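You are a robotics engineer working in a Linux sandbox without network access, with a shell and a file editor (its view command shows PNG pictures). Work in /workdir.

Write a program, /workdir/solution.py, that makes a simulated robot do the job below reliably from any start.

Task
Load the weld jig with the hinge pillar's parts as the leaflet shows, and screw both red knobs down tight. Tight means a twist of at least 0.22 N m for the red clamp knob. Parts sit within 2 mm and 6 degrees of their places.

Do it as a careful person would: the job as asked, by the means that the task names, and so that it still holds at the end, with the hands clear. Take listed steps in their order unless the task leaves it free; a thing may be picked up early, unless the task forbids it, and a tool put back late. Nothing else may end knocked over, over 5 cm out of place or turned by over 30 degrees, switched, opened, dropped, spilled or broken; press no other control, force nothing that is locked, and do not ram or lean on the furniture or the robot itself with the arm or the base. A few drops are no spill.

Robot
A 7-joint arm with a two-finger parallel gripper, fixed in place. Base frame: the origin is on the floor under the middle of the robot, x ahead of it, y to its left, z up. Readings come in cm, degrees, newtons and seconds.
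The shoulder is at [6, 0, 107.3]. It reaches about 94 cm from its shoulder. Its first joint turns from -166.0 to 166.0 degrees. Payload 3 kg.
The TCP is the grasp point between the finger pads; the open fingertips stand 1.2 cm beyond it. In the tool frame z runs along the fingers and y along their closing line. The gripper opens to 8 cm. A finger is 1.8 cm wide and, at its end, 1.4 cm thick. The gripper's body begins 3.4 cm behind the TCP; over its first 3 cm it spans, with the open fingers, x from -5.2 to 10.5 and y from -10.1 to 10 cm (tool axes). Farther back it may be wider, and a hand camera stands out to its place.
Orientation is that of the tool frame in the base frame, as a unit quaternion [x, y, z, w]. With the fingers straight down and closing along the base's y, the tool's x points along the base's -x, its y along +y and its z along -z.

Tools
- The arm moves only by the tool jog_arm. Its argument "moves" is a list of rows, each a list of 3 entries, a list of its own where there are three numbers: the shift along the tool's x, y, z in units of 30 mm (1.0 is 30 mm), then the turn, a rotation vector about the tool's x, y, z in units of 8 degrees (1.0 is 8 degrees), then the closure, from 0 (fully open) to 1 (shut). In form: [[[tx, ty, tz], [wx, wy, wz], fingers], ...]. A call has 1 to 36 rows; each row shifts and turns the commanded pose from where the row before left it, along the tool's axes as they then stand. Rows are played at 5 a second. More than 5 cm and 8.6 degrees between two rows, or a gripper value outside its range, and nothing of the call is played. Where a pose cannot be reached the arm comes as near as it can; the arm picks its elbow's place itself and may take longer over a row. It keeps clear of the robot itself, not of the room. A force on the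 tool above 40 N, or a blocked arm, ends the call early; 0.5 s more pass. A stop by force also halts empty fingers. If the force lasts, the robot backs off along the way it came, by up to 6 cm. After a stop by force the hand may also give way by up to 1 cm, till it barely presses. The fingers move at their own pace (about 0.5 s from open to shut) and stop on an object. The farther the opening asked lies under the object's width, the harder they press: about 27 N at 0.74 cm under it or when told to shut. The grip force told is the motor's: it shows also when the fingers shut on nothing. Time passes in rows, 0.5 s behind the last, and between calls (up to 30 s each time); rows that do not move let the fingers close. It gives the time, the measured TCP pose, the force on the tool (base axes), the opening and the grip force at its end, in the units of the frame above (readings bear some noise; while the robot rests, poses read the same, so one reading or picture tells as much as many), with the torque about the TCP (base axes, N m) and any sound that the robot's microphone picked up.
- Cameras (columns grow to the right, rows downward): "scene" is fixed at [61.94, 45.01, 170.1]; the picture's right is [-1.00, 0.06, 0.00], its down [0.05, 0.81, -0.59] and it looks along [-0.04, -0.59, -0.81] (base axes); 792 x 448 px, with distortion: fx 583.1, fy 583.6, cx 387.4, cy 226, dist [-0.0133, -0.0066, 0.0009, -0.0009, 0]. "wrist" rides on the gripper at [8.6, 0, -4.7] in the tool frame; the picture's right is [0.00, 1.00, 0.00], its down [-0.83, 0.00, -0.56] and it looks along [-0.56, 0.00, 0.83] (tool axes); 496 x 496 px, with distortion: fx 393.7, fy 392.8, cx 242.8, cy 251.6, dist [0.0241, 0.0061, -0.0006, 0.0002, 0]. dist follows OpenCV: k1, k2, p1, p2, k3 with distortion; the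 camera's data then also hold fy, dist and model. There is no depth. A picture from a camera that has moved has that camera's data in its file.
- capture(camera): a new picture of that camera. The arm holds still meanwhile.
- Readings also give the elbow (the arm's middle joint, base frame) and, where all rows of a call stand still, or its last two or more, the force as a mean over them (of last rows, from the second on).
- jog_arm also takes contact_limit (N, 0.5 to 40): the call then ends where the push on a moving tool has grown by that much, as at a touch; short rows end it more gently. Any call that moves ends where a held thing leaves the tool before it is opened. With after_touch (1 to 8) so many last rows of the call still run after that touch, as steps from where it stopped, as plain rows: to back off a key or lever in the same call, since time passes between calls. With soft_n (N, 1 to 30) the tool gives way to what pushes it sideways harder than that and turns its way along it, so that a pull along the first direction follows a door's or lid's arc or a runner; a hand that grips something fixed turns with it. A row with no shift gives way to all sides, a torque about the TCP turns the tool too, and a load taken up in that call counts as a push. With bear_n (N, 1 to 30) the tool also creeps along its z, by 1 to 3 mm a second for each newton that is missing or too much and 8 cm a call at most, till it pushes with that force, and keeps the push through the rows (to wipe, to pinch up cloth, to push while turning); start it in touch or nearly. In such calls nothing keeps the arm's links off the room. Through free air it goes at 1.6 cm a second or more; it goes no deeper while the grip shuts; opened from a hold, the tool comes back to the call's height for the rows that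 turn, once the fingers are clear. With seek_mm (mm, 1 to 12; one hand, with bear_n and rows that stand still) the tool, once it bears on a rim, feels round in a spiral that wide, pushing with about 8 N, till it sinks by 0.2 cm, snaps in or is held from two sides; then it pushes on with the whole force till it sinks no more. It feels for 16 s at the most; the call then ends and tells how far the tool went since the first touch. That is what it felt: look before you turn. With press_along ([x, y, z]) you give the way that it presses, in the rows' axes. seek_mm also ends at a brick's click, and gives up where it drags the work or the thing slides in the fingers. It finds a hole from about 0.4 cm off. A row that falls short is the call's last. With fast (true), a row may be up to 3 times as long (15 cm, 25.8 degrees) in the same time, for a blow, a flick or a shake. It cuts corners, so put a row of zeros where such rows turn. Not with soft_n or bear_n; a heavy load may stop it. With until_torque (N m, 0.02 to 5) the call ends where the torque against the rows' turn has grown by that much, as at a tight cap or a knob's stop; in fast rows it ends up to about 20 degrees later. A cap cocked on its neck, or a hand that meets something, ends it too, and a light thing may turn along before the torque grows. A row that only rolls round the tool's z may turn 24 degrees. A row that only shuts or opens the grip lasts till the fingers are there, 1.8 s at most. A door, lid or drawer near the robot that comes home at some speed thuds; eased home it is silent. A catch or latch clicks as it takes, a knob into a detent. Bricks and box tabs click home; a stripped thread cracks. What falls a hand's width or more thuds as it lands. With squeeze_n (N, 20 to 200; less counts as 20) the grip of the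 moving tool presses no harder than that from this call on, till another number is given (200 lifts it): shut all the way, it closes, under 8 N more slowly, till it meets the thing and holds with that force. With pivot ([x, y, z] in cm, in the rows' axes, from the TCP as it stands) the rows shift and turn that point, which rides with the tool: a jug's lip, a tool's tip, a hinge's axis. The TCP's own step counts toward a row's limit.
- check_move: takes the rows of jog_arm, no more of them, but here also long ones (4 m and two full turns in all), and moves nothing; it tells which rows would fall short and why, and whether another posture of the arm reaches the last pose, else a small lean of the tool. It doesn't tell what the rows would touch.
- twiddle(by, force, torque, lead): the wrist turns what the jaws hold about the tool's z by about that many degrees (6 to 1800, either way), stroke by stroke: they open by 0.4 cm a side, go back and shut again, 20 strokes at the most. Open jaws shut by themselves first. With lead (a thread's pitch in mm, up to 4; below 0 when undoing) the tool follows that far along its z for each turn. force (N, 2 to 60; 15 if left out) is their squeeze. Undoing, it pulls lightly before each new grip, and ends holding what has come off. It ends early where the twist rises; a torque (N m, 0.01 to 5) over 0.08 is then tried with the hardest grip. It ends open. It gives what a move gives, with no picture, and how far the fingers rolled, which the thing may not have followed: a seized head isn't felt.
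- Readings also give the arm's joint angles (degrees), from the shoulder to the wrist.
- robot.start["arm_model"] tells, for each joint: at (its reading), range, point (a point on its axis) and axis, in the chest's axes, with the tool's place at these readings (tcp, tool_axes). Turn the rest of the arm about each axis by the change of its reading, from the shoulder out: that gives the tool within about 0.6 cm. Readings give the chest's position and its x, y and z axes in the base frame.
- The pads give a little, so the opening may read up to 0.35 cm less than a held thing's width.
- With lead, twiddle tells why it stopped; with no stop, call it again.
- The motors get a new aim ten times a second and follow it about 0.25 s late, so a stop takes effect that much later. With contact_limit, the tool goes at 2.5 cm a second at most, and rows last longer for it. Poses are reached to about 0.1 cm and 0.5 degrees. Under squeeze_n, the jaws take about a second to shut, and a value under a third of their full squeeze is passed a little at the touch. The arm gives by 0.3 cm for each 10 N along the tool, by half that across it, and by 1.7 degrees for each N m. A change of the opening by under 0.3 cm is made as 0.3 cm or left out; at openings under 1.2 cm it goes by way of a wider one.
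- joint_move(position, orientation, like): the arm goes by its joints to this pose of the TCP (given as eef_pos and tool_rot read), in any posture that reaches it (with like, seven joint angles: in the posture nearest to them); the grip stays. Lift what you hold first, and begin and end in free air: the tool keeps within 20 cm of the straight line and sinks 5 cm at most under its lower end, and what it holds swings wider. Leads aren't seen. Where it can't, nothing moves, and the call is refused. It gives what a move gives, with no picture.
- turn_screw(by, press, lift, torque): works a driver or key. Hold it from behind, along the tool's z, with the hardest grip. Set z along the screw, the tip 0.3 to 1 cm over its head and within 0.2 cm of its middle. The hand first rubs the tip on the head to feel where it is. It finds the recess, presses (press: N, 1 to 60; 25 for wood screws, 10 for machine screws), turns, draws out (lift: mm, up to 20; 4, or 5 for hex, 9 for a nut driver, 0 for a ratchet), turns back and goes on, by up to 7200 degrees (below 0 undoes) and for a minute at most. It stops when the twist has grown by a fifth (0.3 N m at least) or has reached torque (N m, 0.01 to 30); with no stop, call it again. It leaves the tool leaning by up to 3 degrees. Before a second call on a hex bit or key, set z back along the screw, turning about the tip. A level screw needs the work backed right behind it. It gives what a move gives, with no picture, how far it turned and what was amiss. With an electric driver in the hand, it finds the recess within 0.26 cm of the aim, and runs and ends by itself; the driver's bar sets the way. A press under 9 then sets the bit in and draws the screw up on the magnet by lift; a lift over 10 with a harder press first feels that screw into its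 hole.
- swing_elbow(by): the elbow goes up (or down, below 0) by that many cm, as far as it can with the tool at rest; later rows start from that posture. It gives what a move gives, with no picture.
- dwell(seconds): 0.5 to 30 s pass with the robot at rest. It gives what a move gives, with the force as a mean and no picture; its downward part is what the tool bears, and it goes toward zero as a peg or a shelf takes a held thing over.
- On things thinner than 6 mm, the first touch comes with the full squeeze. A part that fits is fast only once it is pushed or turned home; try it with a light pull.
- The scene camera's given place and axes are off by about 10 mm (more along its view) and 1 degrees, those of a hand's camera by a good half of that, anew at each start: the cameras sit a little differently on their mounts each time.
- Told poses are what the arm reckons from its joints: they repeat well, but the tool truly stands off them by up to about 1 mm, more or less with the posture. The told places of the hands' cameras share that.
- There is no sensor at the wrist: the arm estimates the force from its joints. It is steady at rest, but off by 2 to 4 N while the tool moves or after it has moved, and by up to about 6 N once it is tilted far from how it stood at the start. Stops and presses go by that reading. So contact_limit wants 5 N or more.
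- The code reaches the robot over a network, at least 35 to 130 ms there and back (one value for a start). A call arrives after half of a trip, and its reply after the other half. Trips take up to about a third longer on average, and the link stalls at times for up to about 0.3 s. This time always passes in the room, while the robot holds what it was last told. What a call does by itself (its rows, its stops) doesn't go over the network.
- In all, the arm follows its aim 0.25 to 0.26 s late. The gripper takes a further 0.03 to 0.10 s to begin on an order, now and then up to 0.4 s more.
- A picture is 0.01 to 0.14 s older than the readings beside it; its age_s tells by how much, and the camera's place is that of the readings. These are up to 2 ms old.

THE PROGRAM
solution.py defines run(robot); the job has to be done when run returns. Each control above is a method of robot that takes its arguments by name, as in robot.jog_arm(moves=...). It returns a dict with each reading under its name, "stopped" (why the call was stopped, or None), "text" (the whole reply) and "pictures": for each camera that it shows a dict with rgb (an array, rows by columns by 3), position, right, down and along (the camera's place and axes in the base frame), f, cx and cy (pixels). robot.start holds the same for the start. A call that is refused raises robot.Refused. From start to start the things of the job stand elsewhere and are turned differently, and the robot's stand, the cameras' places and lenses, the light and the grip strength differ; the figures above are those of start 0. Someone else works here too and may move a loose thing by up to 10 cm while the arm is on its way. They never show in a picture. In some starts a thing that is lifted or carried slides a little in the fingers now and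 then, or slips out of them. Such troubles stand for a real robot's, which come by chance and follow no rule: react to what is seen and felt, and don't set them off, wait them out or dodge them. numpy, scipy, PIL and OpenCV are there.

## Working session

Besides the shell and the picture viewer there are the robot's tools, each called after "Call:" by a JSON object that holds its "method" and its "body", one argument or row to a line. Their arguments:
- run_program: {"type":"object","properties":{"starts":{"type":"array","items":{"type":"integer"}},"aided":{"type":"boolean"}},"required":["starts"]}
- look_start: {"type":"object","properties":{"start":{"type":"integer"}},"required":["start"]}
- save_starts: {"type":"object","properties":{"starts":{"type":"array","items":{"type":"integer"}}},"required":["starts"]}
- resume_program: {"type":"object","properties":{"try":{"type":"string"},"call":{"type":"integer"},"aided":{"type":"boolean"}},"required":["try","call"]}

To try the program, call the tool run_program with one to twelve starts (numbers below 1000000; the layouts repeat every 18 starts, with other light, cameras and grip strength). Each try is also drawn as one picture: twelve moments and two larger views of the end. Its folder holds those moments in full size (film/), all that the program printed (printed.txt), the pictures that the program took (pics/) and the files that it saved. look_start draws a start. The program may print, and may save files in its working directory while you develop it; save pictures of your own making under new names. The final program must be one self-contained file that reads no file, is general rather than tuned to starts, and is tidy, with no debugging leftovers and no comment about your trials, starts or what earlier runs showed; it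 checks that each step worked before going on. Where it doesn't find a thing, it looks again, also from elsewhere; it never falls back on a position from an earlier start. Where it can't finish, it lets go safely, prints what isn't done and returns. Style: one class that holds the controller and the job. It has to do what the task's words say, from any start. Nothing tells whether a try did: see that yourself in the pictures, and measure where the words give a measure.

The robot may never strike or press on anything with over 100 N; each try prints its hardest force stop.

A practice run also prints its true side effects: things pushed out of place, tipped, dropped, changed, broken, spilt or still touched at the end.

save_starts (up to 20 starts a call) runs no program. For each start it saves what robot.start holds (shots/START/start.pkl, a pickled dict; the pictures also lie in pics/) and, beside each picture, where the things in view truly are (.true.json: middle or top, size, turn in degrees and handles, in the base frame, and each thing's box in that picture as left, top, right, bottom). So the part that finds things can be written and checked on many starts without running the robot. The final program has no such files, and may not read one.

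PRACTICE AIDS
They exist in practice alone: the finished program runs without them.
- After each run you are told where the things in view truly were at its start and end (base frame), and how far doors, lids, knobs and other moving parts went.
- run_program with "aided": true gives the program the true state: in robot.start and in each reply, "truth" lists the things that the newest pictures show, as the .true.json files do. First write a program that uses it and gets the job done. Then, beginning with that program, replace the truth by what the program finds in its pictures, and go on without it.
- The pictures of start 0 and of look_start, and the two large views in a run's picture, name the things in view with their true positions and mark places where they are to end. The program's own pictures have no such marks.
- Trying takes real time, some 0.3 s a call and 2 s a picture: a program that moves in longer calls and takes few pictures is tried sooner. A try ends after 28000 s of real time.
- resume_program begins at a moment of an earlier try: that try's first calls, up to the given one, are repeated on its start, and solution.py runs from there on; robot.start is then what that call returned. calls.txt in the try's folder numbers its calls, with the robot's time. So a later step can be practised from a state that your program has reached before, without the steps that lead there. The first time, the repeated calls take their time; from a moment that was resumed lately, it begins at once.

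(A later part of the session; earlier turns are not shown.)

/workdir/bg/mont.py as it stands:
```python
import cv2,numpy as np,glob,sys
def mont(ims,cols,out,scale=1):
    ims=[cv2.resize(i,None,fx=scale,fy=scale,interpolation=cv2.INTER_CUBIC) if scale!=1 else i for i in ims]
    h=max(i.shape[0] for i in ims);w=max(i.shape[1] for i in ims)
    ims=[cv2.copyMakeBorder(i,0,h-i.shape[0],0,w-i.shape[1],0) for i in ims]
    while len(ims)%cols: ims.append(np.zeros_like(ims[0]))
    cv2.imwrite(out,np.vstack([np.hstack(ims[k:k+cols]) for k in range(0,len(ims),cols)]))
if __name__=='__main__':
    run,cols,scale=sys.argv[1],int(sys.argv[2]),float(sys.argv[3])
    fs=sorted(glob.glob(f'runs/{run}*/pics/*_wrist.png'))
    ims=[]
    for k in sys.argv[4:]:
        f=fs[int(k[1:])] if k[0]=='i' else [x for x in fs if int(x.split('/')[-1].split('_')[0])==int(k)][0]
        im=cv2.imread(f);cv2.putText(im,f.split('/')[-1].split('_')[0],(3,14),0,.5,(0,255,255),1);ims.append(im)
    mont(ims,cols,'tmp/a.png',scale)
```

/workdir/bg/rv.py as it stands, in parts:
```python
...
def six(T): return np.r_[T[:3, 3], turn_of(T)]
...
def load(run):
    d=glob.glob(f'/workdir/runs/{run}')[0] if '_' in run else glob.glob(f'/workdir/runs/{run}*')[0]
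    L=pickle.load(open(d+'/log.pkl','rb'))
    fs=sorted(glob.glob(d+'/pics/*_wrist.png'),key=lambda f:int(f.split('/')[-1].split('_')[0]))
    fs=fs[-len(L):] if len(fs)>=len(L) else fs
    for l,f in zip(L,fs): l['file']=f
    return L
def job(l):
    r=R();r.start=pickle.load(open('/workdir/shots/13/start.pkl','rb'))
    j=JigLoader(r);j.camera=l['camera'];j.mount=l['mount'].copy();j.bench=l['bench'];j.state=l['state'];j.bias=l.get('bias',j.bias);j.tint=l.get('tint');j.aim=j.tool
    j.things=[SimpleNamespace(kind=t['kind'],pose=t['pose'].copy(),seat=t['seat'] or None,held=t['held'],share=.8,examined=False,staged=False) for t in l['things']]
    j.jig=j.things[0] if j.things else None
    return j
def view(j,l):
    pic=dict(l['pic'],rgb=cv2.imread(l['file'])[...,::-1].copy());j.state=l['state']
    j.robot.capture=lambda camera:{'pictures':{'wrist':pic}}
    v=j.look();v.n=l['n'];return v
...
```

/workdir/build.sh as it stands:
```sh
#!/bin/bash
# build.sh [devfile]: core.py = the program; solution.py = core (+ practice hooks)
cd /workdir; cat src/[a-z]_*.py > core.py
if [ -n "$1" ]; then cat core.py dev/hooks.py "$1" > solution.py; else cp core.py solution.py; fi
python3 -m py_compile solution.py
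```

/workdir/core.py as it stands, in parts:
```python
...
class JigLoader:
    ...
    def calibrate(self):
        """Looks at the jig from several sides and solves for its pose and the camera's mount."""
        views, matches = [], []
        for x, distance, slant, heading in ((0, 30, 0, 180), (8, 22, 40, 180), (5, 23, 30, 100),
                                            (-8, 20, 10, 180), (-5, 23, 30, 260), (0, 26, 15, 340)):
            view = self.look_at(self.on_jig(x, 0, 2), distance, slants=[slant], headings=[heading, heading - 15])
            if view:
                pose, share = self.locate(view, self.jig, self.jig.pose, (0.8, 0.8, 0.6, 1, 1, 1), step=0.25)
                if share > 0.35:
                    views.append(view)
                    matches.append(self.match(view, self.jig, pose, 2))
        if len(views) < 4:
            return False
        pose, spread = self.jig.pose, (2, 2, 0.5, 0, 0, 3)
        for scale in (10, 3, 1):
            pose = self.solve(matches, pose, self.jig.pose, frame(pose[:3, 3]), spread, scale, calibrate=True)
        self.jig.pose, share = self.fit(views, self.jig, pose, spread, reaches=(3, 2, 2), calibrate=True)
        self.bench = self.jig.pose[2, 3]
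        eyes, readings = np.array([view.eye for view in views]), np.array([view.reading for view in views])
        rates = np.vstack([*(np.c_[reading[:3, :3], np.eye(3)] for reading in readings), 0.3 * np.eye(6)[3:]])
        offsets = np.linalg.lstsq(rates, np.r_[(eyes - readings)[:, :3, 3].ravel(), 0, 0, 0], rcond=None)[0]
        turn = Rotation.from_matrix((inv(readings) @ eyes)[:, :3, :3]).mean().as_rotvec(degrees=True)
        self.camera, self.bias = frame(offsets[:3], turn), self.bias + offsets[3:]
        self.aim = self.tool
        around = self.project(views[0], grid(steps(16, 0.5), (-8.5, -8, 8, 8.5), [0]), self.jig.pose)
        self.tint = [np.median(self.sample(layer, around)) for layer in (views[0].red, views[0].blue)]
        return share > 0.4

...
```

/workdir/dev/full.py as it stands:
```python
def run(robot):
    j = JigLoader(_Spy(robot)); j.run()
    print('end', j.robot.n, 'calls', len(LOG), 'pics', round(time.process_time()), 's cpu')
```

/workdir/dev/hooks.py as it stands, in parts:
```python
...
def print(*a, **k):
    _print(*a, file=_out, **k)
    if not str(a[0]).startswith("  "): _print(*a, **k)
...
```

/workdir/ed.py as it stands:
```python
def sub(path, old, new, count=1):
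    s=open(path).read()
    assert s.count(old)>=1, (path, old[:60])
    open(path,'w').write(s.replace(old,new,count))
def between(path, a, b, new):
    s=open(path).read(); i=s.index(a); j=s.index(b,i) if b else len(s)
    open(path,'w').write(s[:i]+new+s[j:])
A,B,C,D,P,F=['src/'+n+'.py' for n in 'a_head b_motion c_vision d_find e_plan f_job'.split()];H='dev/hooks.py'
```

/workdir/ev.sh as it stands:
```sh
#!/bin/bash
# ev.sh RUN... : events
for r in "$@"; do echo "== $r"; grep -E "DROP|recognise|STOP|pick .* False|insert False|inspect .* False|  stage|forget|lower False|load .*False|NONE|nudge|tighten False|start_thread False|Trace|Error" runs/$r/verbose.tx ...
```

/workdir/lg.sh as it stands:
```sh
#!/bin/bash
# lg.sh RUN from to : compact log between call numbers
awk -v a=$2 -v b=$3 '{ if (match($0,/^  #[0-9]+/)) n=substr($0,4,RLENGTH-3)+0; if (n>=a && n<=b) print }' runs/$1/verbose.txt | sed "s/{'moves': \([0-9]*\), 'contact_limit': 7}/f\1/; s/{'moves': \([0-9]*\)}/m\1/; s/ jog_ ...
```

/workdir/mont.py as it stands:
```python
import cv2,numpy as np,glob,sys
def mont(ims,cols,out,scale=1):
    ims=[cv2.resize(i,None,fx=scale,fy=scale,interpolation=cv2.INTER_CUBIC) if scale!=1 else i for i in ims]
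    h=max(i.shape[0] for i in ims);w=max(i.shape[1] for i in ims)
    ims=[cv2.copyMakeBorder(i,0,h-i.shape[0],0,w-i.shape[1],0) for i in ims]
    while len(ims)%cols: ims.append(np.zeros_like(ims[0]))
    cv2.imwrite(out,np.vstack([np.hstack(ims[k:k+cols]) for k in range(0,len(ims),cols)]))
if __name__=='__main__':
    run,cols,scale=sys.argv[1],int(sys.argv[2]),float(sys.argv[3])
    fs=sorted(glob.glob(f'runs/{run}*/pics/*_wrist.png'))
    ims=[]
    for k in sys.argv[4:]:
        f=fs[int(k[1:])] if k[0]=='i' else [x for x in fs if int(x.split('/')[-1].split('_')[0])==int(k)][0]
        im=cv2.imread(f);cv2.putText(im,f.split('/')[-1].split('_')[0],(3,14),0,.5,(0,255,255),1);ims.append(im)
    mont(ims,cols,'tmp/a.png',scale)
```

Call:
{"method": "run_program", "body": {
  "starts": [109,110,114,115,118,129],
  "aided": true
}}

```text
start 109: the program ran to its end; ended at 1171 s after 524 calls; force stops 0; side effects: none; picture: runs/020_start109/film.png
truly, at the start (base frame, cm): long pillar channel middle [23.7, 52.8, 75.5], turned -121.0 degrees; black hinge plate middle [72.1, -11.2, 75.1], turned -90.0 degrees; brown bulkhead middle [1.3, 63.3, 75.3], turned 172.0 degrees; crush tube middle [47.9, 47.5, 76.1], turned 18.0 degrees; yellow clamp bridge middle [58.6, 40.9, 75.3], turned 10.0 degrees; black hinge plate middle [74.7, 1.2, 75.1], turned -32.0 degrees; brown bulkhead middle [13.7, 63.8, 75.3], turned -75.0 degrees; crush tube middle [36.3, 19.5, 76.1], turned -179.0 degrees; yellow clamp bridge middle [67.7, 31.5, 75.3], turned -155.0 degrees; round weld nut middle [47.1, 8.5, 74.6], turned 83.0 degrees; round weld nut middle [31.9, 23.0, 74.6], turned 70.0 degrees; round weld nut middle [21.9, 33.1, 74.6], turned 15.0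 degrees; round weld nut middle [58.6, -3.4, 74.6], turned 3.0 degrees; short closing plate middle [62.9, 10.5, 75.3], turned 61.0 degrees; black saddle bracket middle [82.6, 7.7, 74.8], turned 173.0 degrees; red clamp knob middle [82.1, 26.8, 75.2], turned 37.0 degrees
truly, at the end (base frame, cm): long pillar channel middle [44.2, 32.9, 77.7], turned -45.0 degrees; black hinge plate middle [36.5, 40.6, 77.5], turned 135.0 degrees; crush tube middle [40.1, 37.0, 78.4], turned 78.0 degrees; yellow clamp bridge middle [48.3, 28.8, 80.6], turned -45.0 degrees; black hinge plate middle [51.9, 25.2, 77.5], turned -45.0 degrees; yellow clamp bridge middle [40.1, 37.0, 80.6], turned 135.0 degrees; round weld nut middle [37.8, 41.5, 77.3], turned 128.0 degrees; round weld nut middle [35.6, 39.2, 77.3], turned 72.0 degrees; short closing plate middle [44.2, 32.9, 80.4], turned 135.0 degrees; black saddle bracket middle [44.3, 32.9, 80.1], turned -45.0 degrees; red clamp knob middle [40.1, 37.0, 83.1], turned 120.0 degrees; red clamp knob middle [48.3, 28.8, 83.1], turned -73.0 degrees; leaflet middle [67.6, 56.7, 87.3], turned -49.0 degrees
The jig is loaded and both knobs are tight.
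end 524 calls 136 pics 115 s cpu

start 110: the program ran to its end; ended at 1000 s after 433 calls; force stops 0; side effects: none; picture: runs/020_start110/film.png
truly, at the start (base frame, cm): long pillar channel middle [17.3, 75.8, 75.5], turned 41.0 degrees; black hinge plate middle [65.0, 8.0, 75.1], turned 13.0 degrees; brown bulkhead middle [-8.1, 74.6, 75.3], turned -136.0 degrees; crush tube middle [48.3, 57.5, 76.1], turned -43.0 degrees; yellow clamp bridge middle [40.7, 61.6, 75.3], turned 160.0 degrees; black hinge plate middle [35.8, 25.4, 75.1], turned -63.0 degrees; brown bulkhead middle [2.8, 80.5, 75.3], turned 85.0 degrees; crush tube middle [9.7, 51.6, 76.1], turned -33.0 degrees; yellow clamp bridge middle [58.8, 41.5, 75.3], turned -162.0 degrees; round weld nut middle [21.9, 66.8, 74.6], turned -77.0 degrees; round weld nut middle [16.1, 52.5, 74.6], turned -95.0 degrees; round weld nut middle [19.0, 40.1, 74.6], turned 23.0 degrees; round weld nut middle [21.8, 44.6, 74.6], turned 76.0 degrees; short closing plate middle [52.1, 21.4, 75.3], turned 42.0 degrees; black saddle bracket middle [66.6, 31.7, 74.8], turned -24.0 degrees; red clamp knob middle [71.4, 23.7, 75.2], turned 92.0 degrees
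truly, at the end (base frame, cm): long pillar channel middle [33.6, 50.6, 77.7], turned 135.0 degrees; black hinge plate middle [41.3, 42.9, 77.5], turned -45.0 degrees; yellow clamp bridge middle [37.7, 46.4, 80.6], turned 135.0 degrees; black hinge plate middle [25.9, 58.3, 77.5], turned 135.0 degrees; crush tube middle [29.5, 54.7, 78.4], turned -11.0 degrees; yellow clamp bridge middle [29.5, 54.7, 80.6], turned 135.0 degrees; round weld nut middle [24.9, 56.9, 77.3], turned -167.0 degrees; round weld nut middle [27.2, 59.2, 77.3], turned -95.0 degrees; short closing plate middle [33.6, 50.6, 80.4], turned 135.0 degrees; black saddle bracket middle [33.6, 50.6, 80.1], turned 135.0 degrees; red clamp knob middle [37.7, 46.5, 83.1], turned 106.0 degrees; red clamp knob middle [29.5, 54.7, 83.1], turned -114.0 degrees; leaflet middle [55.5, 71.2, 87.3], turned -44.0 degrees
The jig is loaded and both knobs are tight.
end 433 calls 109 pics 60 s cpu

start 114: the program ran to its end; ended at 963 s after 411 calls; force stops 0; side effects: none; picture: runs/020_start114/film.png
truly, at the start (base frame, cm): long pillar channel middle [54.9, 47.5, 75.5], turned 6.0 degrees; black hinge plate middle [43.1, -35.2, 75.1], turned -83.0 degrees; brown bulkhead middle [40.2, 35.3, 75.3], turned -83.0 degrees; crush tube middle [44.1, 16.4, 76.1], turned 66.0 degrees; yellow clamp bridge middle [68.2, 18.5, 75.3], turned -158.0 degrees; black hinge plate middle [68.8, -1.4, 75.1], turned -168.0 degrees; brown bulkhead middle [53.7, 59.7, 75.3], turned -97.0 degrees; crush tube middle [66.3, 5.8, 76.1], turned -130.0 degrees; yellow clamp bridge middle [66.8, 10.1, 75.3], turned -87.0 degrees; round weld nut middle [56.9, 66.5, 74.6], turned -179.0 degrees;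 round weld nut middle [43.4, 3.4, 74.6], turned -123.0 degrees; round weld nut middle [38.2, 22.5, 74.6], turned -109.0 degrees; round weld nut middle [43.9, 26.8, 74.6], turned 156.0 degrees; short closing plate middle [45.6, -11.4, 75.3], turned -58.0 degrees; black saddle bracket middle [53.1, -36.7, 74.8], turned -23.0 degrees; red clamp knob middle [66.8, -28.7, 75.2], turned -123.0 degrees
truly, at the end (base frame, cm): long pillar channel middle [54.5, 17.0, 77.7], turned 90.0 degrees; black hinge plate middle [54.6, 27.8, 77.5], turned 90.0 degrees; yellow clamp bridge middle [54.5, 22.8, 80.6], turned 90.0 degrees; black hinge plate middle [54.5, 6.1, 77.5], turned -90.0 degrees; yellow clamp bridge middle [54.5, 11.1, 80.6], turned -90.0 degrees; round weld nut middle [52.9, 6.4, 77.3], turned 136.0 degrees; round weld nut middle [56.1, 27.6, 77.3], turned -124.0 degrees; round weld nut middle [52.9, 27.6, 77.3], turned 125.0 degrees; short closing plate middle [54.5, 17.0, 80.4], turned 90.0 degrees; black saddle bracket middle [54.5, 16.9, 80.1], turned 90.0 degrees; red clamp knob middle [54.5, 11.2, 83.1], turned -102.0 degrees; red clamp knob middle [54.5, 22.8, 83.1], turned 157.0 degrees; leaflet middle [84.3, 24.4, 87.3], turned -92.0 degrees
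The jig is loaded and both knobs are tight.
end 411 calls 100 pics 50 s cpu

start 115: the program ran to its end; ended at 1011 s after 454 calls; force stops 0; side effects: none; picture: runs/020_start115/film.png
truly, at the start (base frame, cm): long pillar channel middle [14.4, 66.3, 75.5], turned -142.0 degrees; black hinge plate middle [76.5, 20.3, 75.1], turned -171.0 degrees; brown bulkhead middle [-8.5, 67.7, 75.3], turned 46.0 degrees; crush tube middle [62.7, 24.1, 76.1], turned 154.0 degrees; yellow clamp bridge middle [41.9, 65.7, 75.3], turned 45.0 degrees; black hinge plate middle [65.9, 18.4, 75.1], turned -132.0 degrees; brown bulkhead middle [-0.2, 84.2, 75.3], turned -101.0 degrees; crush tube middle [38.4, 23.1, 76.1], turned 135.0 degrees; yellow clamp bridge middle [68.8, 36.5, 75.3], turned -113.0 degrees; round weld nut middle [27.9, 84.5, 74.6], turned -24.0 degrees; round weld nut middle [20.3, 40.8, 74.6], turned 164.0 degrees; round weld nut middle [48.5, 17.5, 74.6], turned -175.0 degrees; round weld nut middle [16.9, 44.0, 74.6], turned -9.0 degrees; short closing plate middle [54.7, 28.5, 75.3], turned 44.0 degrees; black saddle bracket middle [66.6, 2.9, 74.8], turned 100.0 degrees; red clamp knob middle [51.1, 53.8, 75.2], turned 67.0 degrees
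truly, at the end (base frame, cm): long pillar channel middle [37.2, 47.0, 77.7], turned -45.0 degrees; black hinge plate middle [29.4, 54.6, 77.5], turned 135.0 degrees; crush tube middle [33.0, 51.1, 78.4], turned -121.0 degrees; yellow clamp bridge middle [33.0, 51.1, 80.6], turned -45.0 degrees; black hinge plate middle [44.8, 39.3, 77.5], turned -45.0 degrees; yellow clamp bridge middle [41.2, 42.9, 80.6], turned -45.0 degrees; round weld nut middle [30.8, 55.6, 77.3], turned 149.0 degrees; round weld nut middle [28.5, 53.4, 77.3], turned -53.0 degrees; short closing plate middle [37.1, 47.0, 80.4], turned 135.0 degrees; black saddle bracket middle [37.1, 47.0, 80.1], turned 136.0 degrees; red clamp knob middle [41.2, 42.9, 83.1], turned 16.0 degrees; red clamp knob middle [33.0, 51.1, 83.1], turned -80.0 degrees; leaflet middle [60.0, 70.9, 87.3], turned -48.0 degrees
The jig is loaded and both knobs are tight.
end 454 calls 105 pics 42 s cpu

start 118: the program ran to its end; ended at 1067 s after 466 calls; force stops 2, the hardest at 40 N; side effects: none; picture: runs/020_start118/film.png
truly, at the start (base frame, cm): long pillar channel middle [72.9, -13.9, 75.5], turned 124.0 degrees; black hinge plate middle [5.1, -61.8, 75.1], turned -145.0 degrees; brown bulkhead middle [88.7, 0.6, 75.3], turned 52.0 degrees; crush tube middle [49.8, -57.6, 76.1], turned -61.0 degrees; yellow clamp bridge middle [63.3, -42.1, 75.3], turned -12.0 degrees; black hinge plate middle [11.8, -69.9, 75.1], turned 45.0 degrees; brown bulkhead middle [93.5, -12.6, 75.3], turned 45.0 degrees; crush tube middle [39.8, -28.2, 76.1], turned 108.0 degrees; yellow clamp bridge middle [53.4, -49.4, 75.3], turned -31.0 degrees; round weld nut middle [59.2, -36.9, 74.6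], turned 134.0 degrees; round weld nut middle [34.8, -23.4, 74.6], turned 143.0 degrees; round weld nut middle [27.9, -43.1, 74.6], turned -90.0 degrees; round weld nut middle [67.1, -34.3, 74.6], turned 104.0 degrees; short closing plate middle [23.2, -56.6, 75.3], turned 22.0 degrees; black saddle bracket middle [38.0, -62.5, 74.8], turned -154.0 degrees; red clamp knob middle [46.7, -73.1, 75.2], turned -16.0 degrees
truly, at the end (base frame, cm): long pillar channel middle [50.6, -33.6, 77.7], turned -135.0 degrees; black hinge plate middle [42.9, -41.3, 77.5], turned -134.0 degrees; yellow clamp bridge middle [54.7, -29.4, 80.6], turned 45.0 degrees; black hinge plate middle [58.3, -25.9, 77.5], turned 45.0 degrees; yellow clamp bridge middle [46.5, -37.6, 80.6], turned 45.0 degrees; round weld nut middle [56.9, -24.9, 77.3], turned 119.0 degrees; round weld nut middle [41.9, -39.9, 77.3], turned 165.0 degrees; round weld nut middle [59.2, -27.2, 77.3], turned 74.0 degrees; short closing plate middle [50.6, -33.6, 80.4], turned 45.0 degrees; black saddle bracket middle [50.6, -33.6, 80.1], turned -135.0 degrees; red clamp knob middle [54.7, -29.5, 83.1], turned 10.0 degrees; red clamp knob middle [46.5, -37.7, 83.1], turned -48.0 degrees; leaflet middle [74.2, -57.0, 87.3], turned -134.0 degrees
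The jig is loaded and both knobs are tight.
end 466 calls 116 pics 72 s cpu

start 129: the program ran to its end; ended at 1022 s after 445 calls; force stops 0; side effects: none; picture: runs/020_start129/film.png
truly, at the start (base frame, cm): long pillar channel middle [26.7, 59.2, 75.5], turned 51.0 degrees; black hinge plate middle [79.2, -3.9, 75.1], turned 6.0 degrees; brown bulkhead middle [19.6, 70.9, 75.3], turned 0.0 degrees; crush tube middle [50.0, 17.0, 76.1], turned 164.0 degrees; yellow clamp bridge middle [58.0, 54.9, 75.3], turned -110.0 degrees; black hinge plate middle [76.5, 28.8, 75.1], turned -30.0 degrees; brown bulkhead middle [10.4, 63.7, 75.3], turned -121.0 degrees; crush tube middle [40.8, 31.4, 76.1], turned 0.0 degrees; yellow clamp bridge middle [86.9, 31.9, 75.3], turned -133.0 degrees; round weld nut middle [37.8, 75.2, 74.6], turned 109.0 degrees; round weld nut middle [69.6, 40.8, 74.6], turned -146.0 degrees; round weld nut middle [41.8, 60.3, 74.6], turned 172.0 degrees; round weld nut middle [66.1, 43.0, 74.6], turned -129.0 degrees; short closing plate middle [69.4, 15.8, 75.3], turned 55.0 degrees; black saddle bracket middle [82.4, 8.3, 74.8], turned -116.0 degrees; red clamp knob middle [57.0, 8.7, 75.2], turned -163.0 degrees
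truly, at the end (base frame, cm): long pillar channel middle [51.2, 40.0, 77.7], turned 135.0 degrees; black hinge plate middle [58.9, 32.3, 77.5], turned -45.0 degrees; yellow clamp bridge middle [47.1, 44.1, 80.6], turned -45.0 degrees; black hinge plate middle [43.6, 47.6, 77.5], turned 135.0 degrees; crush tube middle [55.3, 35.9, 78.4], turned -55.0 degrees; yellow clamp bridge middle [55.4, 35.8, 80.6], turned 135.0 degrees; round weld nut middle [44.9, 48.6, 77.3], turned -72.0 degrees; round weld nut middle [59.9, 33.6, 77.3], turned -132.0 degrees; round weld nut middle [42.6, 46.3, 77.3], turned 141.0 degrees; round weld nut middle [57.6, 31.3, 77.3], turned -99.0 degrees; short closing plate middle [51.2, 40.0, 80.4], turned 135.0 degrees; black saddle bracket middle [51.2, 39.9, 80.1], turned -45.0 degrees; red clamp knob middle [55.4, 35.9, 83.1], turned -174.0 degrees; red clamp knob middle [47.2, 44.1, 83.1], turned 149.0 degrees; leaflet middle [73.7, 63.3, 87.3], turned -52.0 degrees
The jig is loaded and both knobs are tight.
end 445 calls 109 pics 54 s cpu
```

```bash
cd /workdir; ./ev.sh 020_start109 020_start110 020_start114 020_start115 020_start118 020_start129
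```

```text
== 020_start109
 forget hinge plate #51 at [74.7 1.3 74. ]
 pick hinge plate False #51
 rec hinge plate #58 0.36 J [44. -1. 1.1] tilt 0 side -87 te [-0.11 -0.01 0.04] yaw -0.3 tilt 0
 forget hinge plate #81 at [ 72.5 -10.8 74. ]
 pick hinge plate False #81
 rec hinge plate #88 0.31 J [ 51. -11.5 1.1] tilt 0 side -83 te [-0.18 -0.04 0.04] yaw -0.2 tilt 0
 STOP #98 row 6: the held thing left the tool
 insert False #98
 forget hinge plate #101 at [71. -6.2 77.1]
 rec hinge plate #108 0.32 J [49.4 -9.5 1.1] tilt 0 side -47 te [-0.16 -0.09 0.04] yaw 0.3 tilt 0
 forget bulkhead #214 at [ 1.6 63.6 74. ]
 pick bulkhead False #214
 rec bulkhead #221 0.34 J [-52. -8.8 1.3] tilt 0 side 31 te [-0.02 -0.18 0.04] yaw -0.1 tilt 0
 forget bulkhead #245 at [13.8 64.2 74. ]
 pick bulkhead False #245
 rec bulkhead #252 0.38 J [-43.5 0.4 1.3] tilt 0 side 7 te [-0.11 -0.17 0.04] yaw 0.2 tilt 0
 STOP #262 row 30: the held thing left the tool
 insert False #262
 forget bulkhead #265 at [37.2 24.1 80.5]
 rec bulkhead #272 0.26 J [ 2.2 -12.8 1.4] tilt 90 side -0 te [-0.2 -0.09 -0.01] yaw 18.7 tilt 90
 forget bulkhead #291 at [17.5 52.3 74.7]
 stage bulkhead #291
 rec bulkhead #298 0.30 J [-32.8 -5.2 1.5] tilt 1 side 70 te [-0.03 -0.1 -0.14] yaw -0.3 tilt 0
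 STOP #310 row 6: the held thing left the tool
 forget bulkhead #313 at [19.7 55.1 76.7]
 stage bulkhead #313
 rec bulkhead #320 0.37 J [-33.2 -3.5 1.3] tilt 0 side 76 te [-0.08 -0.07 0.04] yaw -0.1 tilt 0
== 020_start110
 forget hinge plate #53 at [64.8 8. 74.1]
 pick hinge plate False #53
 rec hinge plate #60 0.43 J [52.3 -8. 1.1] tilt 0 side -177 te [ 0.03 -0.07 -0.06] yaw -0.0 tilt 0
 forget hinge plate #83 at [35.8 25.7 74.1]
 pick hinge plate False #83
 rec hinge plate #90 0.39 J [ 19.3 -16.2 1.1] tilt 0 side -13 te [-0.01 -0.13 -0.06] yaw -0.2 tilt 0
 plan bulkhead r 80.6 NONE
 stage bulkhead #210
== 020_start114
 STOP #259 row 6: the held thing left the tool
 forget closing plate #262 at [ 45.6 -11.3 77. ]
 pick closing plate False #262
 rec closing plate #269 0.46 J [28.4 -8.8 1.1] tilt 0 side -15 te [ 0.04 -0.21 0.24] yaw 0.4 tilt 0
== 020_start115
 plan nut r 87.2 NONE
 stage nut #172
 plan bulkhead r 84.5 NONE
 stage bulkhead #233
== 020_start118
 forget channel #39 at [ 73. -13.9 73.7]
 pick channel False #39
 rec channel #46 0.57 J [-36. 2. 1.5] tilt 0 side 97 te [ 0.03 -0.16 0.3 ] yaw -0.5 tilt 0
 rec channel #53 0.46 J [-36. 2.1 1.5] tilt 0 side -154 te [-0.02 -0.14 0.3 ] yaw -0.5 tilt 0
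 STOP #162 row 1: the force on the tool passed its limit at 40 N (the readings are from after the stop)
 plan bulkhead r 88.5 NONE
 forget bulkhead #237 at [ 74.9 -11.4 75.5]
 stage bulkhead #237
 rec bulkhead #244 0.48 J [-32.8 1.1 1.3] tilt 0 side 173 te [-0.02 -0.16 0.27] yaw -0.2 tilt 0
 STOP #312 row 1: the force on the tool passed its limit at 40 N (the readings are from after the stop)
 plan knob r 83.7 NONE
 stage knob #434
== 020_start129
 forget hinge plate #51 at [76.4 29. 74. ]
 pick hinge plate False #51
 rec hinge plate #59 0.36 J [25.7 10. 1.1] tilt 0 side -79 te [-0.11 0.07 0.04] yaw 0.0 tilt 0
 plan bridge r 87.0 NONE
 stage bridge #345
 plan knob r 85.5 NONE
 stage knob #414
```

```bash
cd /workdir && grep -h calibrated runs/019*/verbose.txt runs/020*/verbose.txt | cut -c1-220; ./lg.sh 020_start118 155 166; ./lg.sh 020_start118 305 316
```

```text
  calibrated True jig [  57.56   -26.435   73.909    0.       0.    -134.997] mount [-0.33  -0.387  0.444  0.258  0.53  -0.193] bias [-0.072  0.039  0.012] cam [ 8.574  0.008 -4.756] [2.3s]
  calibrated True jig [ 51.245  40.075  73.902   0.      0.    -44.98 ] mount [ 0.085 -0.232 -0.494 -0.502 -0.239  1.006] bias [0.051 0.08  0.021] cam [ 8.57  -0.011 -4.751] [2.2s]
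  calibrated True jig [ 54.56   17.039  73.985   0.      0.    -89.99 ] mount [ 0.017  0.528 -0.032 -0.645  0.447 -0.602] bias [ 0.044  0.062 -0.013] cam [ 8.574 -0.007 -4.766] [2.2s]
  calibrated True jig [ 36.992  46.97   73.952   0.      0.    -45.003] mount [ 0.172  0.055  0.704 -0.967 -0.132 -0.398] bias [-0.055 -0.065 -0.009] cam [ 8.585  0.001 -4.765] [1.6s]
  calibrated True jig [ 30.036  47.098  74.012  -0.     -0.    -45.033] mount [ 0.029 -0.401  0.998  0.472 -0.233 -0.649] bias [-0.021  0.113  0.024] cam [ 8.581  0.003 -4.71 ] [2.0s]
  calibrated True jig [ 40.632  43.506  74.051   0.     -0.    -44.909] mount [-0.062  0.689 -0.593  0.168 -0.024  0.106] bias [-0.03  -0.092  0.021] cam [ 8.572  0.016 -4.735] [1.6s]
  calibrated True jig [ 44.331  32.991  73.958   0.      0.    -44.898] mount [-0.065 -0.35  -0.257  0.047 -0.373  0.073] bias [ 0.092 -0.001 -0.035] cam [ 8.592 -0.003 -4.785] [2.9s]
  calibrated True jig [ 33.564  50.692  74.06    0.      0.    -44.89 ] mount [-0.354  0.434  0.591  0.069 -0.073  0.388] bias [-0.072  0.063  0.035] cam [ 8.574  0.003 -4.709] [2.7s]
  calibrated True jig [ 54.435  17.07   73.955  -0.     -0.    -90.202] mount [ 0.041 -0.178  0.89  -0.083 -0.582  0.364] bias [-0.014  0.113  0.013] cam [ 8.593  0.004 -4.738] [2.6s]
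  calibrated True jig [ 37.153  46.872  73.948  -0.      0.    -45.045] mount [ 0.7   -0.083  0.458  0.157 -0.947 -0.101] bias [ 0.056 -0.109  0.037] cam [ 8.57   0.018 -4.717] [2.9s]
  calibrated True jig [  50.618  -33.45    73.73     0.       0.    -134.771] mount [ 0.7    0.147  0.302 -0.119  0.415 -0.701] bias [ 0.052  0.054 -0.017] cam [ 8.588  0.002 -4.765] [2.7s]
  calibrated True jig [ 51.364  39.851  73.962   0.      0.    -45.135] mount [-0.183  0.06  -0.534 -0.384  0.096  0.135] bias [ 0.046 -0.081  0.014] cam [ 8.582  0.005 -4.737] [3.4s]
 #155 look ['inspect', 'g']
 nut 0.76 moved [ 0.02 -0.05 -0.04 -0.83 -0.61 0.01] J [ 10.62 1.65 2.61 0.87 0.82 -104.99] te [-0.1 -0.06 0.33] yaw -44.2 tilt 0
 inspect nut True #155
 plan nut r 37.0 cost 2.32 w 1.6 tcp [-0.4 -0. 1.62] pick [174. 5. 5.] put [213. 2. 7.] tilt 0->0
 #156 m1 [44.18, -42.06, 85.22] F[-0.4, -0.3, -2.5] gap 2.77 0.0 
 #157 m10 [35.45, -24.04, 83.38] F[0.6, -0.9, -0.6] gap 2.77 0.0 
 travel True #157 
 #158 look ['pick', 'g']
 nut 0.76 moved [ 0.08 0.01 -0. -0. -0. -0. ] J [ 3.9 -18.32 -0. 0. -0. -90.23] te [-0.07 -0.08 0.25] yaw 8.0 tilt 0
 #159 m3 [35.14, -23.72, 79.37] F[1.3, -1.2, -1.3] gap 2.77 0.1 
 #160 f8 [35.13, -23.68, 76.15] F[0.1, -0.5, -0.9] gap 2.77 0.0 
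 felt True [-0.05 0. 0.01 0.38 0.04 0.19]
 #161 f4 [35.08, -23.64, 75.32] F[-0.4, 0.7, 2.8] gap 2.77 0.0 
 felt True [ 0.01 -0. 0.05 -0.28 -0.06 0.14]
 STOP #162 ROW 1: the force on the tool passed its limit at 40 N (the readings are from after the stop); the commanded pose is now the measured one
 #162 m1 [35.08, -23.62, 75.5] F[0.3, -0.9, -1.2] gap 1.52 35.0 ROW 1: the force on the tool passed its limit at 40 N (the ['stops so far: 1, the hardest at 40 N']
 #163 {'moves': 6, 'contact_limit': 16} [35.02, -23.6, 78.49] F[-0.1, -0.6, -0.9] gap 1.52 34.4 ['stops so far: 1, the hardest at 40 N']
 felt True [ 0.1 -0.02 -0.13 -0.09 0.07 -0.42]
 #164 look ['measure_hold', 'check_hold']
 nut 0.87 moved [-0.07 0.03 -0.08 0.01 -0.25 0.07] J [ 3.86 -18.31 3.07 -0.06 0.4 -89.95] te [-0.1 -0.1 0.27] yaw 0.7 tilt 1
 check_hold True #164 nut
 pick nut True #164
 #165 m15 [42.35, -39.98, 81.66] F[0.3, -1.3, -2.1] gap 1.52 35.3 ['stops so far: 1, the hardest at 40 N']
 travel True #165 nut
 #166 look ['measure_hold', 'check_hold']
 nut 0.83 moved [ 0. -0. 0. 0.11 0.25 0.01] J [ 10.52 -1.52 6.23 0.01 0.07 -59.71] te [-0.13 -0.06 0.32] yaw 0.5 tilt 1
 check_hold True #166 nut
 has_room True #166 nut
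 #305 look ['inspect', 'g']
 tube 0.73 moved [ 0.1 -0.04 0.06 -0.19 -0.78 0. ] J [ -5.84 0.1 2.41 0.57 0.58 -30. ] te [-0.07 -0.13 0.16] yaw -1.2 tilt 0
 inspect tube True #305
 load tube True #305
 plan closing plate r 59.2 cost 1.41 w 4.16 tcp [0. 0. 1.6] pick [275. -0. 0.] put [262. 0. -0.] tilt 0->0
 #306 m1 [54.71, -29.34, 86.74] F[0.2, 0.3, -0.1] gap 5.37 0.2 ['stops so far: 1, the hardest at 40 N']
 #307 m16 [23.35, -56.8, 83.15] F[0.4, -0.3, -1.6] gap 5.37 0.0 ['stops so far: 1, the hardest at 40 N']
 travel True #307 
 #308 look ['pick', 'g']
 closing plate 0.79 moved [ 0.04 0.16 0. 0. -0. -0.01] J [ 35.55 -3.2 0. 0. -0. -22.85] te [-0.11 -0.17 0.47] yaw -0.4 tilt 0
 #309 m2 [23.34, -56.46, 79.37] F[1.3, -1.9, 1.3] gap 5.37 0.0 ['stops so far: 1, the hardest at 40 N']
 #310 f8 [23.24, -56.54, 76.1] F[0.8, -0.7, -0.9] gap 5.37 0.0 ['stops so far: 1, the hardest at 40 N']
 felt True [ 0.04 -0.04 0.05 -0.05 -0.36 -0.11]
 #311 f4 [23.23, -56.54, 75.36] F[1.2, -0.1, 1.3] gap 5.37 0.1 ['stops so far: 1, the hardest at 40 N']
 felt True [ 0.05 -0.04 -0.01 -0.16 0.2 -0.11]
 STOP #312 ROW 1: the force on the tool passed its limit at 40 N (the readings are from after the stop); the commanded pose is now the measured one
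 #312 m1 [23.19, -56.47, 75.45] F[0.1, -0.7, -0.8] gap 4.29 35.0 ROW 1: the force on the tool passed its limit at 40 N (the ['stops so far: 2, the hardest at 40 N']
 #313 {'moves': 6, 'contact_limit': 16} [23.18, -56.54, 78.42] F[0.0, -1.4, -4.8] gap 4.29 35.1 ['stops so far: 2, the hardest at 40 N']
 felt True [ 0.07 -0.01 -0.07 -0.07 0.01 -0.07]
 #314 look ['measure_hold', 'check_hold']
 closing plate 0.67 moved [-0.02 0.03 -0.05 0.01 -0.25 -0.05] J [ 35.52 -3.2 3.03 -0.08 0.18 -22.69] te [-0.13 -0.18 0.44] yaw -0.5 tilt 0
 check_hold True #314 closing plate
 pick closing plate True #314
 #315 m35 [50.48, -33.48, 84.01] F[0.9, -2.0, -3.1] gap 4.29 34.8 ['stops so far: 2, the hardest at 40 N']
 travel True #315 closing plate
 #316 look ['measure_hold', 'check_hold']
 closing plate 0.74 moved [-0.01 0.04 -0.04 0.1 -0.17 0.15] J [-0.05 -0.11 8.63 -0.01 0.12 -0.26] te [-0.07 -0.16 0.34] yaw 0.0 tilt 0
 check_hold True #316 closing plate
 has_room True #316 closing plate
```

```bash
cd /workdir && ./lg.sh 020_start118 0 40 200 | grep -v travel; grep -h calibrated runs/01[0-8]*/verbose.txt | awk '{print $7}' | tr '\n' ' '
```

```text
 #1 m22 [52.54, 8.09, 119.88] F[3.2, -0.7, -0.6] gap 7.99 0.1 
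 #2 look ['look_at', 'find_jig']
 #3 m13 [39.49, 33.31, 119.81] F[1.9, -0.3, -1.5] gap 7.99 0.1 
 #4 look ['look_at', 'find_jig']
 #5 m20 [48.73, -20.13, 119.85] F[0.3, 0.2, -0.6] gap 7.99 0.0 
 #6 look ['look_at', 'find_jig']
 jig 0.71 moved [ 0.02 -0.08 -0.1 -0.1 0.4 -0.12] J 
 #7 m10 [51.86, -39.3, 126.79] F[-0.9, 1.0, 0.1] gap 7.99 0.0 
 #8 look ['look_at', 'find_leaflet']
 leaflet 0.91 moved [-0.34 1.22 0. -1.58 0. 0.59] J [ -0.34 23.22 0.9 -31.58 -0.16 0.58] 
 #9 m11 [53.1, -36.99, 97.34] F[0.1, -0.7, -2.6] gap 7.99 0.1 
 #10 look ['look_at', 'calibrate']
 jig 0.84 moved [ 0.24 0.14 0.11 -0.04 0.14 0.11] J [-0.27 0.07 0.11 -0.06 -0.13 0.11] 
 #11 m11 [40.36, -36.12, 88.98] F[0.0, -0.8, -0.1] gap 7.99 0.1 
 #12 look ['look_at', 'calibrate']
 jig 0.78 moved [ 0.18 0.35 -0.14 0.21 0.01 0.05] J [-0.37 -0.12 -0.14 -0.15 0.14 0.05] 
 #13 m18 [47.89, -34.88, 90.51] F[-1.1, -1.6, -2.2] gap 7.99 0.0 
 #14 look ['look_at', 'calibrate']
 jig 0.84 moved [ 0.44 1.41 -0.11 0.3 0. -0.03] J [-1.3 -0.69 -0.11 -0.22 0.21 -0.03] 
 #15 m17 [56.98, -30.23, 87.86] F[0.0, 0.0, -0.8] gap 7.99 0.0 
 #16 look ['look_at', 'calibrate']
 jig 0.79 moved [ 0.1 0.4 0.02 -0.02 0.39 -0.03] J [-0.35 -0.21 0.02 -0.26 -0.29 -0.03] 
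 #17 m19 [50.45, -32.5, 90.65] F[1.8, -1.5, -1.7] gap 7.99 0.0 
 #18 look ['look_at', 'calibrate']
 jig 0.84 moved [ 1.09 -0.11 -0.05 -0.13 0.21 -0.11] J [-0.7 0.84 -0.05 -0.05 -0.24 -0.11] 
 #19 m18 [49.82, -34.47, 93.79] F[-0.5, -0.7, -2.4] gap 7.99 0.1 
 #20 look ['look_at', 'calibrate']
 jig 0.42 moved [ 1.61 0.4 -0.16 1.02 0.82 -0.01] J [-1.43 0.85 -0.16 -1.3 0.13 -0.01] 
 calibrated True jig [ 50.618 -33.45 73.73 0. 0. -134.771] mount [ 0.7 0.147 0.302 -0.119 0.415 -0.701] bias [ 0.052 0.054 -0.017] cam [ 8.588 0.002 -4.765]
 #21 m18 [85.77, -3.19, 109.39] F[-0.3, -0.7, -1.0] gap 7.99 0.2 
 #22 look ['look_at', 'survey']
 #23 swing_elbow {'by': 25} [85.77, -3.2, 109.42] F[-0.5, -1.4, -0.3] gap 7.99 0.0 ['out of reach, approached as far as the arm can: row 1']
 #24 m11 [69.49, -19.96, 109.27] F[0.2, 0.4, 0.0] gap 7.99 0.1 
 #25 look ['look_at', 'survey']
 #26 m11 [52.79, -36.63, 109.29] F[2.5, 0.0, -0.6] gap 7.99 0.1 
 #27 look ['look_at', 'survey']
 #28 m11 [35.88, -53.02, 109.27] F[1.3, 0.0, -1.9] gap 7.99 0.1 
 #29 look ['look_at', 'survey']
 #30 m11 [19.06, -69.27, 109.33] F[3.5, 0.6, -1.5] gap 7.99 0.2 
 #31 look ['look_at', 'survey']
 survey [('channel', 0.94), ('closing plate', 0.91), ('hinge plate', 0.74), ('hinge plate', 0.73), ('saddle', 0.75), ('bridge', 0.69), ('bridge', 0.78), ('bulkhead', 0.75), ('bulkhead', 0.8), ('knob',
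 plan channel r 68.6 cost 0.83 w 4.6 tcp [0. 0. 2.85] pick [136. 0. -0.] put [262. 0. -0.] tilt 0->0
 #32 m1 [19.09, -69.25, 109.33] F[3.4, 0.5, -1.7] gap 2.63 0.0 
 #33 m36 [73.26, -14.03, 84.93] F[0.6, -1.1, -1.1] gap 2.63 0.2 
 #34 m1 [73.15, -14.04, 84.56] F[0.8, -0.9, -1.8] gap 2.63 0.0 
 #35 look ['pick', 'g']
 channel 0.90 moved [-0.16 0.05 0. 0. 0. -0.03] J [ -29.65 2.08 -0. 0. -0. -101.07] te [-0.08 -0.03 0.3 ] yaw -0.2 tilt 0
 #36 m2 [72.97, -13.98, 80.53] F[-1.8, -0.9, -1.1] gap 2.63 0.0 
 #37 f8 [72.88, -13.84, 78.13] F[-0.5, 0.1, 1.0] gap 2.63 0.0 ROW 8: touch
 #38 f2 [72.91, -13.85, 78.15] F[-0.3, -0.5, 0.4] gap 2.63 0.0 ROW 2: touch
 felt False [ 0.07 0.02 -0.75 0.05 0.1 0.11]
 #39 m7 [72.89, -13.87, 82.99] F[0.9, -1.0, -0.4] gap 2.63 0.1 
 forget channel #39 at [ 73. -13.9 73.7]
 pick channel False #39
 #40 m1 [72.91, -13.87, 83.14] F[1.0, -0.9, -0.8] gap 7.99 0.0 
73.961 73.912 74.047 73.994 73.924 74.002 73.942 73.877 73.933 73.996 74.08 74.004 74.004 73.873 74.003 74.032 74.033 73.996 74.005 73.923 73.877 74.01 73.986 73.968 74.013 
```

```bash
cd /workdir && grep -E "^  #(36|37|38|39|5[4-9]|6[0-2]) " runs/020_start118/verbose.txt | cut -c1-260; grep -E "^ *(36|37|38) " runs/020_start118/calls.txt | cut -c1-400; python3 rv.py 020_start118 3 1 20 35 56
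```

```text
  #36 jog_arm {'moves': 2} t78.0 p[72.97, -13.98, 80.53] F[-1.8, -0.9, -1.1] gap 2.63 0.0 q[-17, 44, 6, 94, -7, 42, 48]  
  #37 jog_arm {'moves': 8, 'contact_limit': 7} t80.2 p[72.88, -13.84, 78.13] F[-0.5, 0.1, 1.0] gap 2.63 0.0 q[-17, 47, 6, 94, -7, 40, 48] stopped in row 8: the force on the tool changed by as much as was aske 
  #38 jog_arm {'moves': 2, 'contact_limit': 7} t81.2 p[72.91, -13.85, 78.15] F[-0.3, -0.5, 0.4] gap 2.63 0.0 q[-17, 47, 6, 94, -6, 40, 48] stopped in row 2: the force on the tool changed by as much as was aske 
  #39 jog_arm {'moves': 7} t83.2 p[72.89, -13.87, 82.99] F[0.9, -1.0, -0.4] gap 2.63 0.1 q[-17, 41, 6, 95, -6, 44, 48]  
  #54 jog_arm {'moves': 1} t139.2 p[70.4, -12.33, 108.78] F[1.8, -0.1, -1.2] gap 2.59 0.1 q[-19, 28, 14, 75, -13, 90, -27]  
  #55 jog_arm {'moves': 18} t143.4 p[77.35, -9.39, 84.65] F[0.3, 0.0, -0.8] gap 2.59 0.1 q[-11, 46, 4, 84, -4, 51, 51]  
  #56 look ['pick', 'g']
  #57 jog_arm {'moves': 3} t144.8 p[77.41, -9.45, 80.61] F[0.3, 0.2, -0.4] gap 2.59 0.0 q[-11, 50, 4, 83, -4, 47, 51]  
  #58 jog_arm {'moves': 8, 'contact_limit': 7} t147.0 p[77.43, -9.5, 77.42] F[1.2, 0.3, 0.3] gap 2.59 0.1 q[-10, 53, 4, 82, -4, 45, 51]  
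  #59 jog_arm {'moves': 4, 'contact_limit': 7} t148.3 p[77.41, -9.49, 76.59] F[2.0, -0.4, -0.7] gap 2.59 0.1 q[-10, 54, 4, 81, -4, 44, 51]  
  #60 jog_arm {'moves': 1} t153.9 p[77.43, -9.52, 76.62] F[2.0, -1.9, 0.0] gap 4.62 0.1 q[-10, 54, 4, 81, -4, 45, 51]  
  #61 jog_arm {'moves': 6, 'contact_limit': 16} t155.6 p[77.4, -9.46, 79.41] F[-0.4, -1.2, -7.7] gap 4.62 0.1 q[-10, 51, 4, 82, -4, 47, 51]  
  #62 look ['measure_hold', 'check_hold']
36 78.0 s jog_arm
37 80.2 s jog_arm
38 81.2 s jog_arm
```

View /workdir/tmp/a.png

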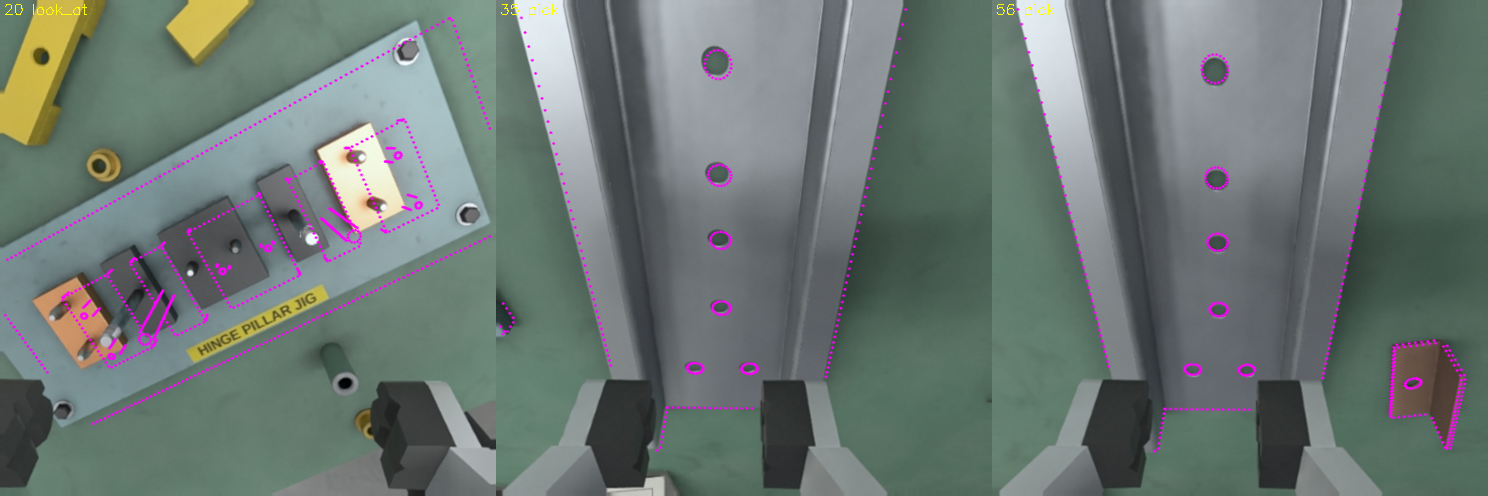

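```bash
cd /workdir && cat > t_cal.py <<'E'
from rv import *
import time
out=[]
for run in sorted(glob.glob('runs/01[5-9]_*')+glob.glob('runs/02*')):
    try: L=load(run.split('/')[-1])
    except Exception as e: continue
    C=[l for l in L if l['tag'][:2]==['look_at','calibrate']]
    if len(C)<4: continue
    j=job(C[0]);it=iter(C);shares=[]
    def look_at(*a,**k):
        l=next(it,None);return view(j,l) if l else None
    j.look_at=look_at
    loc=j.locate
    def locate(*a,**k):
        r=loc(*a,**k);shares.append(round(r[1],2));return r
    j.locate=locate;t=time.time()
    ok=j.calibrate();out.append(j.bench)
    print(run[5:],ok,round(j.bench,3),shares,six(j.mount).round(2),f'{time.time()-t:.1f}',flush=True)
print(np.mean(out),np.std(out))
E
python3 - <<'E'
from ed import *
sub(D,'''self.jig.pose, (0.8, 0.8, 0.6, 1, 1, 1), step=0.25)
                if share > 0.35:''','''self.jig.pose, (2, 2, 0.6, 1, 1, 1), step=0.3)
                if share > 0.5:''')
E
./build.sh dev/full.py; python3 t_cal.py
```

```text
015_start0 True 73.912 [0.83, 0.76, 0.83, 0.81, 0.84, 0.83] [ 0.19  0.16 -0.81  0.07  0.07 -0.1 ] 2.0
015_start10 True 74.047 [0.83, 0.76, 0.79, 0.74, 0.82, 0.82] [ 0.57 -0.58  0.33 -0.66 -0.59 -0.52] 1.8
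015_start14 True 73.994 [0.83, 0.78, 0.83, 0.8, 0.84, 0.81] [ 0.38 -0.39 -0.21 -1.    0.26  0.  ] 1.8
015_start3 True 73.924 [0.83, 0.78, 0.81, 0.78, 0.76, 0.8] [ 0.14  0.98 -1.23 -0.45 -0.14  0.47] 1.8
015_start5 True 74.002 [0.83, 0.76, 0.81, 0.76, 0.83, 0.82] [ 0.05  0.2   0.   -0.14 -0.93  0.52] 1.8
015_start7 True 73.942 [0.84, 0.78, 0.84, 0.79, 0.86, 0.82] [ 0.5  -0.35  0.45 -0.14  0.42 -0.11] 1.7
016_start1 True 73.877 [0.84, 0.79, 0.81, 0.78, 0.79, 0.82] [ 0.26  0.11 -0.61 -0.12  0.21 -0.41] 1.8
016_start11 True 73.933 [0.84, 0.78, 0.83, 0.77, 0.84, 0.82] [ 0.18  0.01  0.41 -0.65  0.12  0.15] 1.8
016_start12 True 73.996 [0.83, 0.8, 0.81, 0.76, 0.8, 0.82] [-0.37  0.23  0.03 -0.22 -0.18  0.43] 1.8
016_start2 True 74.08 [0.84, 0.78, 0.77, 0.82, 0.8, 0.82] [-0.69 -0.17  1.59 -0.22  0.22 -0.11] 1.8
016_start4 True 74.004 [0.83, 0.77, 0.79, 0.74, 0.76, 0.8] [-0.11  0.12  0.01  0.3  -0.04 -0.39] 1.9
016_start6 True 74.004 [0.81, 0.76, 0.77, 0.75, 0.8, 0.83] [-0.47 -0.11 -0.46  0.8   0.28 -0.57] 1.9
017_start1 True 73.873 [0.84, 0.79, 0.83, 0.79, 0.79, 0.83] [ 0.24  0.11 -0.6  -0.13  0.24 -0.41] 1.9
017_start11 True 74.003 [0.84, 0.78, 0.82, 0.78, 0.84, 0.81] [ 0.19  0.02  0.34 -0.7   0.1   0.25] 1.8
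017_start12 True 74.032 [0.83, 0.78, 0.8, 0.76, 0.81, 0.82] [-0.37  0.23 -0.   -0.24 -0.17  0.45] 1.8
017_start2 True 74.033 [0.84, 0.78, 0.8, 0.81, 0.87, 0.82] [-0.68 -0.18  1.63 -0.19  0.23 -0.18] 1.8
017_start4 True 73.996 [0.83, 0.75, 0.79, 0.76, 0.81, 0.79] [-0.12  0.12  0.03  0.29 -0.03 -0.46] 1.9
017_start6 True 74.005 [0.82, 0.75, 0.78, 0.73, 0.8, 0.82] [-0.47 -0.1  -0.46  0.83  0.28 -0.59] 1.9
018_start19 True 73.923 [0.81, 0.68, 0.79, 0.73, 0.76, 0.8] [-0.81 -0.2  -0.46  0.06  0.34  0.21] 1.8
018_start20 True 73.877 [0.81, 0.7, 0.77, 0.75, 0.8, 0.8] [ 0.22 -0.22 -0.35 -0.65 -0.29 -0.11] 1.7
018_start22 True 74.01 [0.82, 0.76, 0.77, 0.72, 0.8, 0.81] [ 0.04  0.3   0.86 -0.14 -0.15  0.19] 1.7
018_start24 True 73.986 [0.82, 0.75, 0.78, 0.73, 0.82, 0.83] [ 0.36 -0.39  0.69  0.41 -0.18 -0.3 ] 1.8
018_start29 True 73.968 [0.84, 0.79, 0.82, 0.79, 0.84, 0.82] [ 0.56 -0.41  0.02 -0.09 -0.58  0.83] 1.9
018_start30 True 74.013 [0.84, 0.8, 0.83, 0.77, 0.84, 0.82] [ 0.21 -0.14  0.01 -0.26  0.24 -0.68] 1.9
019_start108 True 73.909 [0.83, 0.77, 0.8, 0.78, 0.84, 0.83] [-0.33 -0.39  0.44  0.26  0.53 -0.19] 1.9
019_start111 True 73.902 [0.81, 0.72, 0.79, 0.73, 0.74, 0.8] [ 0.09 -0.23 -0.49 -0.5  -0.24  1.01] 1.9
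019_start112 True 73.985 [0.84, 0.72, 0.8, 0.8, 0.83, 0.81] [ 0.02  0.53 -0.03 -0.64  0.45 -0.6 ] 1.8
019_start113 True 73.952 [0.82, 0.76, 0.78, 0.73, 0.8, 0.82] [ 0.17  0.05  0.7  -0.97 -0.13 -0.4 ] 1.8
019_start116 True 74.012 [0.82, 0.77, 0.81, 0.78, 0.82, 0.83] [ 0.03 -0.4   1.    0.47 -0.23 -0.65] 1.8
019_start117 True 74.051 [0.81, 0.73, 0.76, 0.73, 0.79, 0.79] [-0.06  0.69 -0.59  0.17 -0.02  0.11] 1.8
020_start109 True 73.958 [0.8, 0.69, 0.78, 0.75, 0.75, 0.79] [-0.07 -0.35 -0.26  0.05 -0.37  0.07] 1.8
020_start110 True 74.06 [0.83, 0.72, 0.76, 0.76, 0.83, 0.8] [-0.35  0.43  0.59  0.07 -0.07  0.39] 1.9
020_start114 True 73.955 [0.82, 0.72, 0.75, 0.73, 0.83, 0.81] [ 0.04 -0.18  0.89 -0.08 -0.58  0.36] 1.8
020_start115 True 73.948 [0.84, 0.78, 0.83, 0.77, 0.84, 0.83] [ 0.7  -0.08  0.46  0.16 -0.95 -0.1 ] 2.0
020_start118 True 73.73 [0.84, 0.78, 0.84, 0.79, 0.84, 0.81] [ 0.7   0.15  0.3  -0.12  0.42 -0.7 ] 1.9
020_start129 True 73.962 [0.82, 0.73, 0.8, 0.77, 0.76, 0.8] [-0.18  0.06 -0.53 -0.38  0.1   0.14] 1.9
73.96828777165385 0.06607107835701609
```

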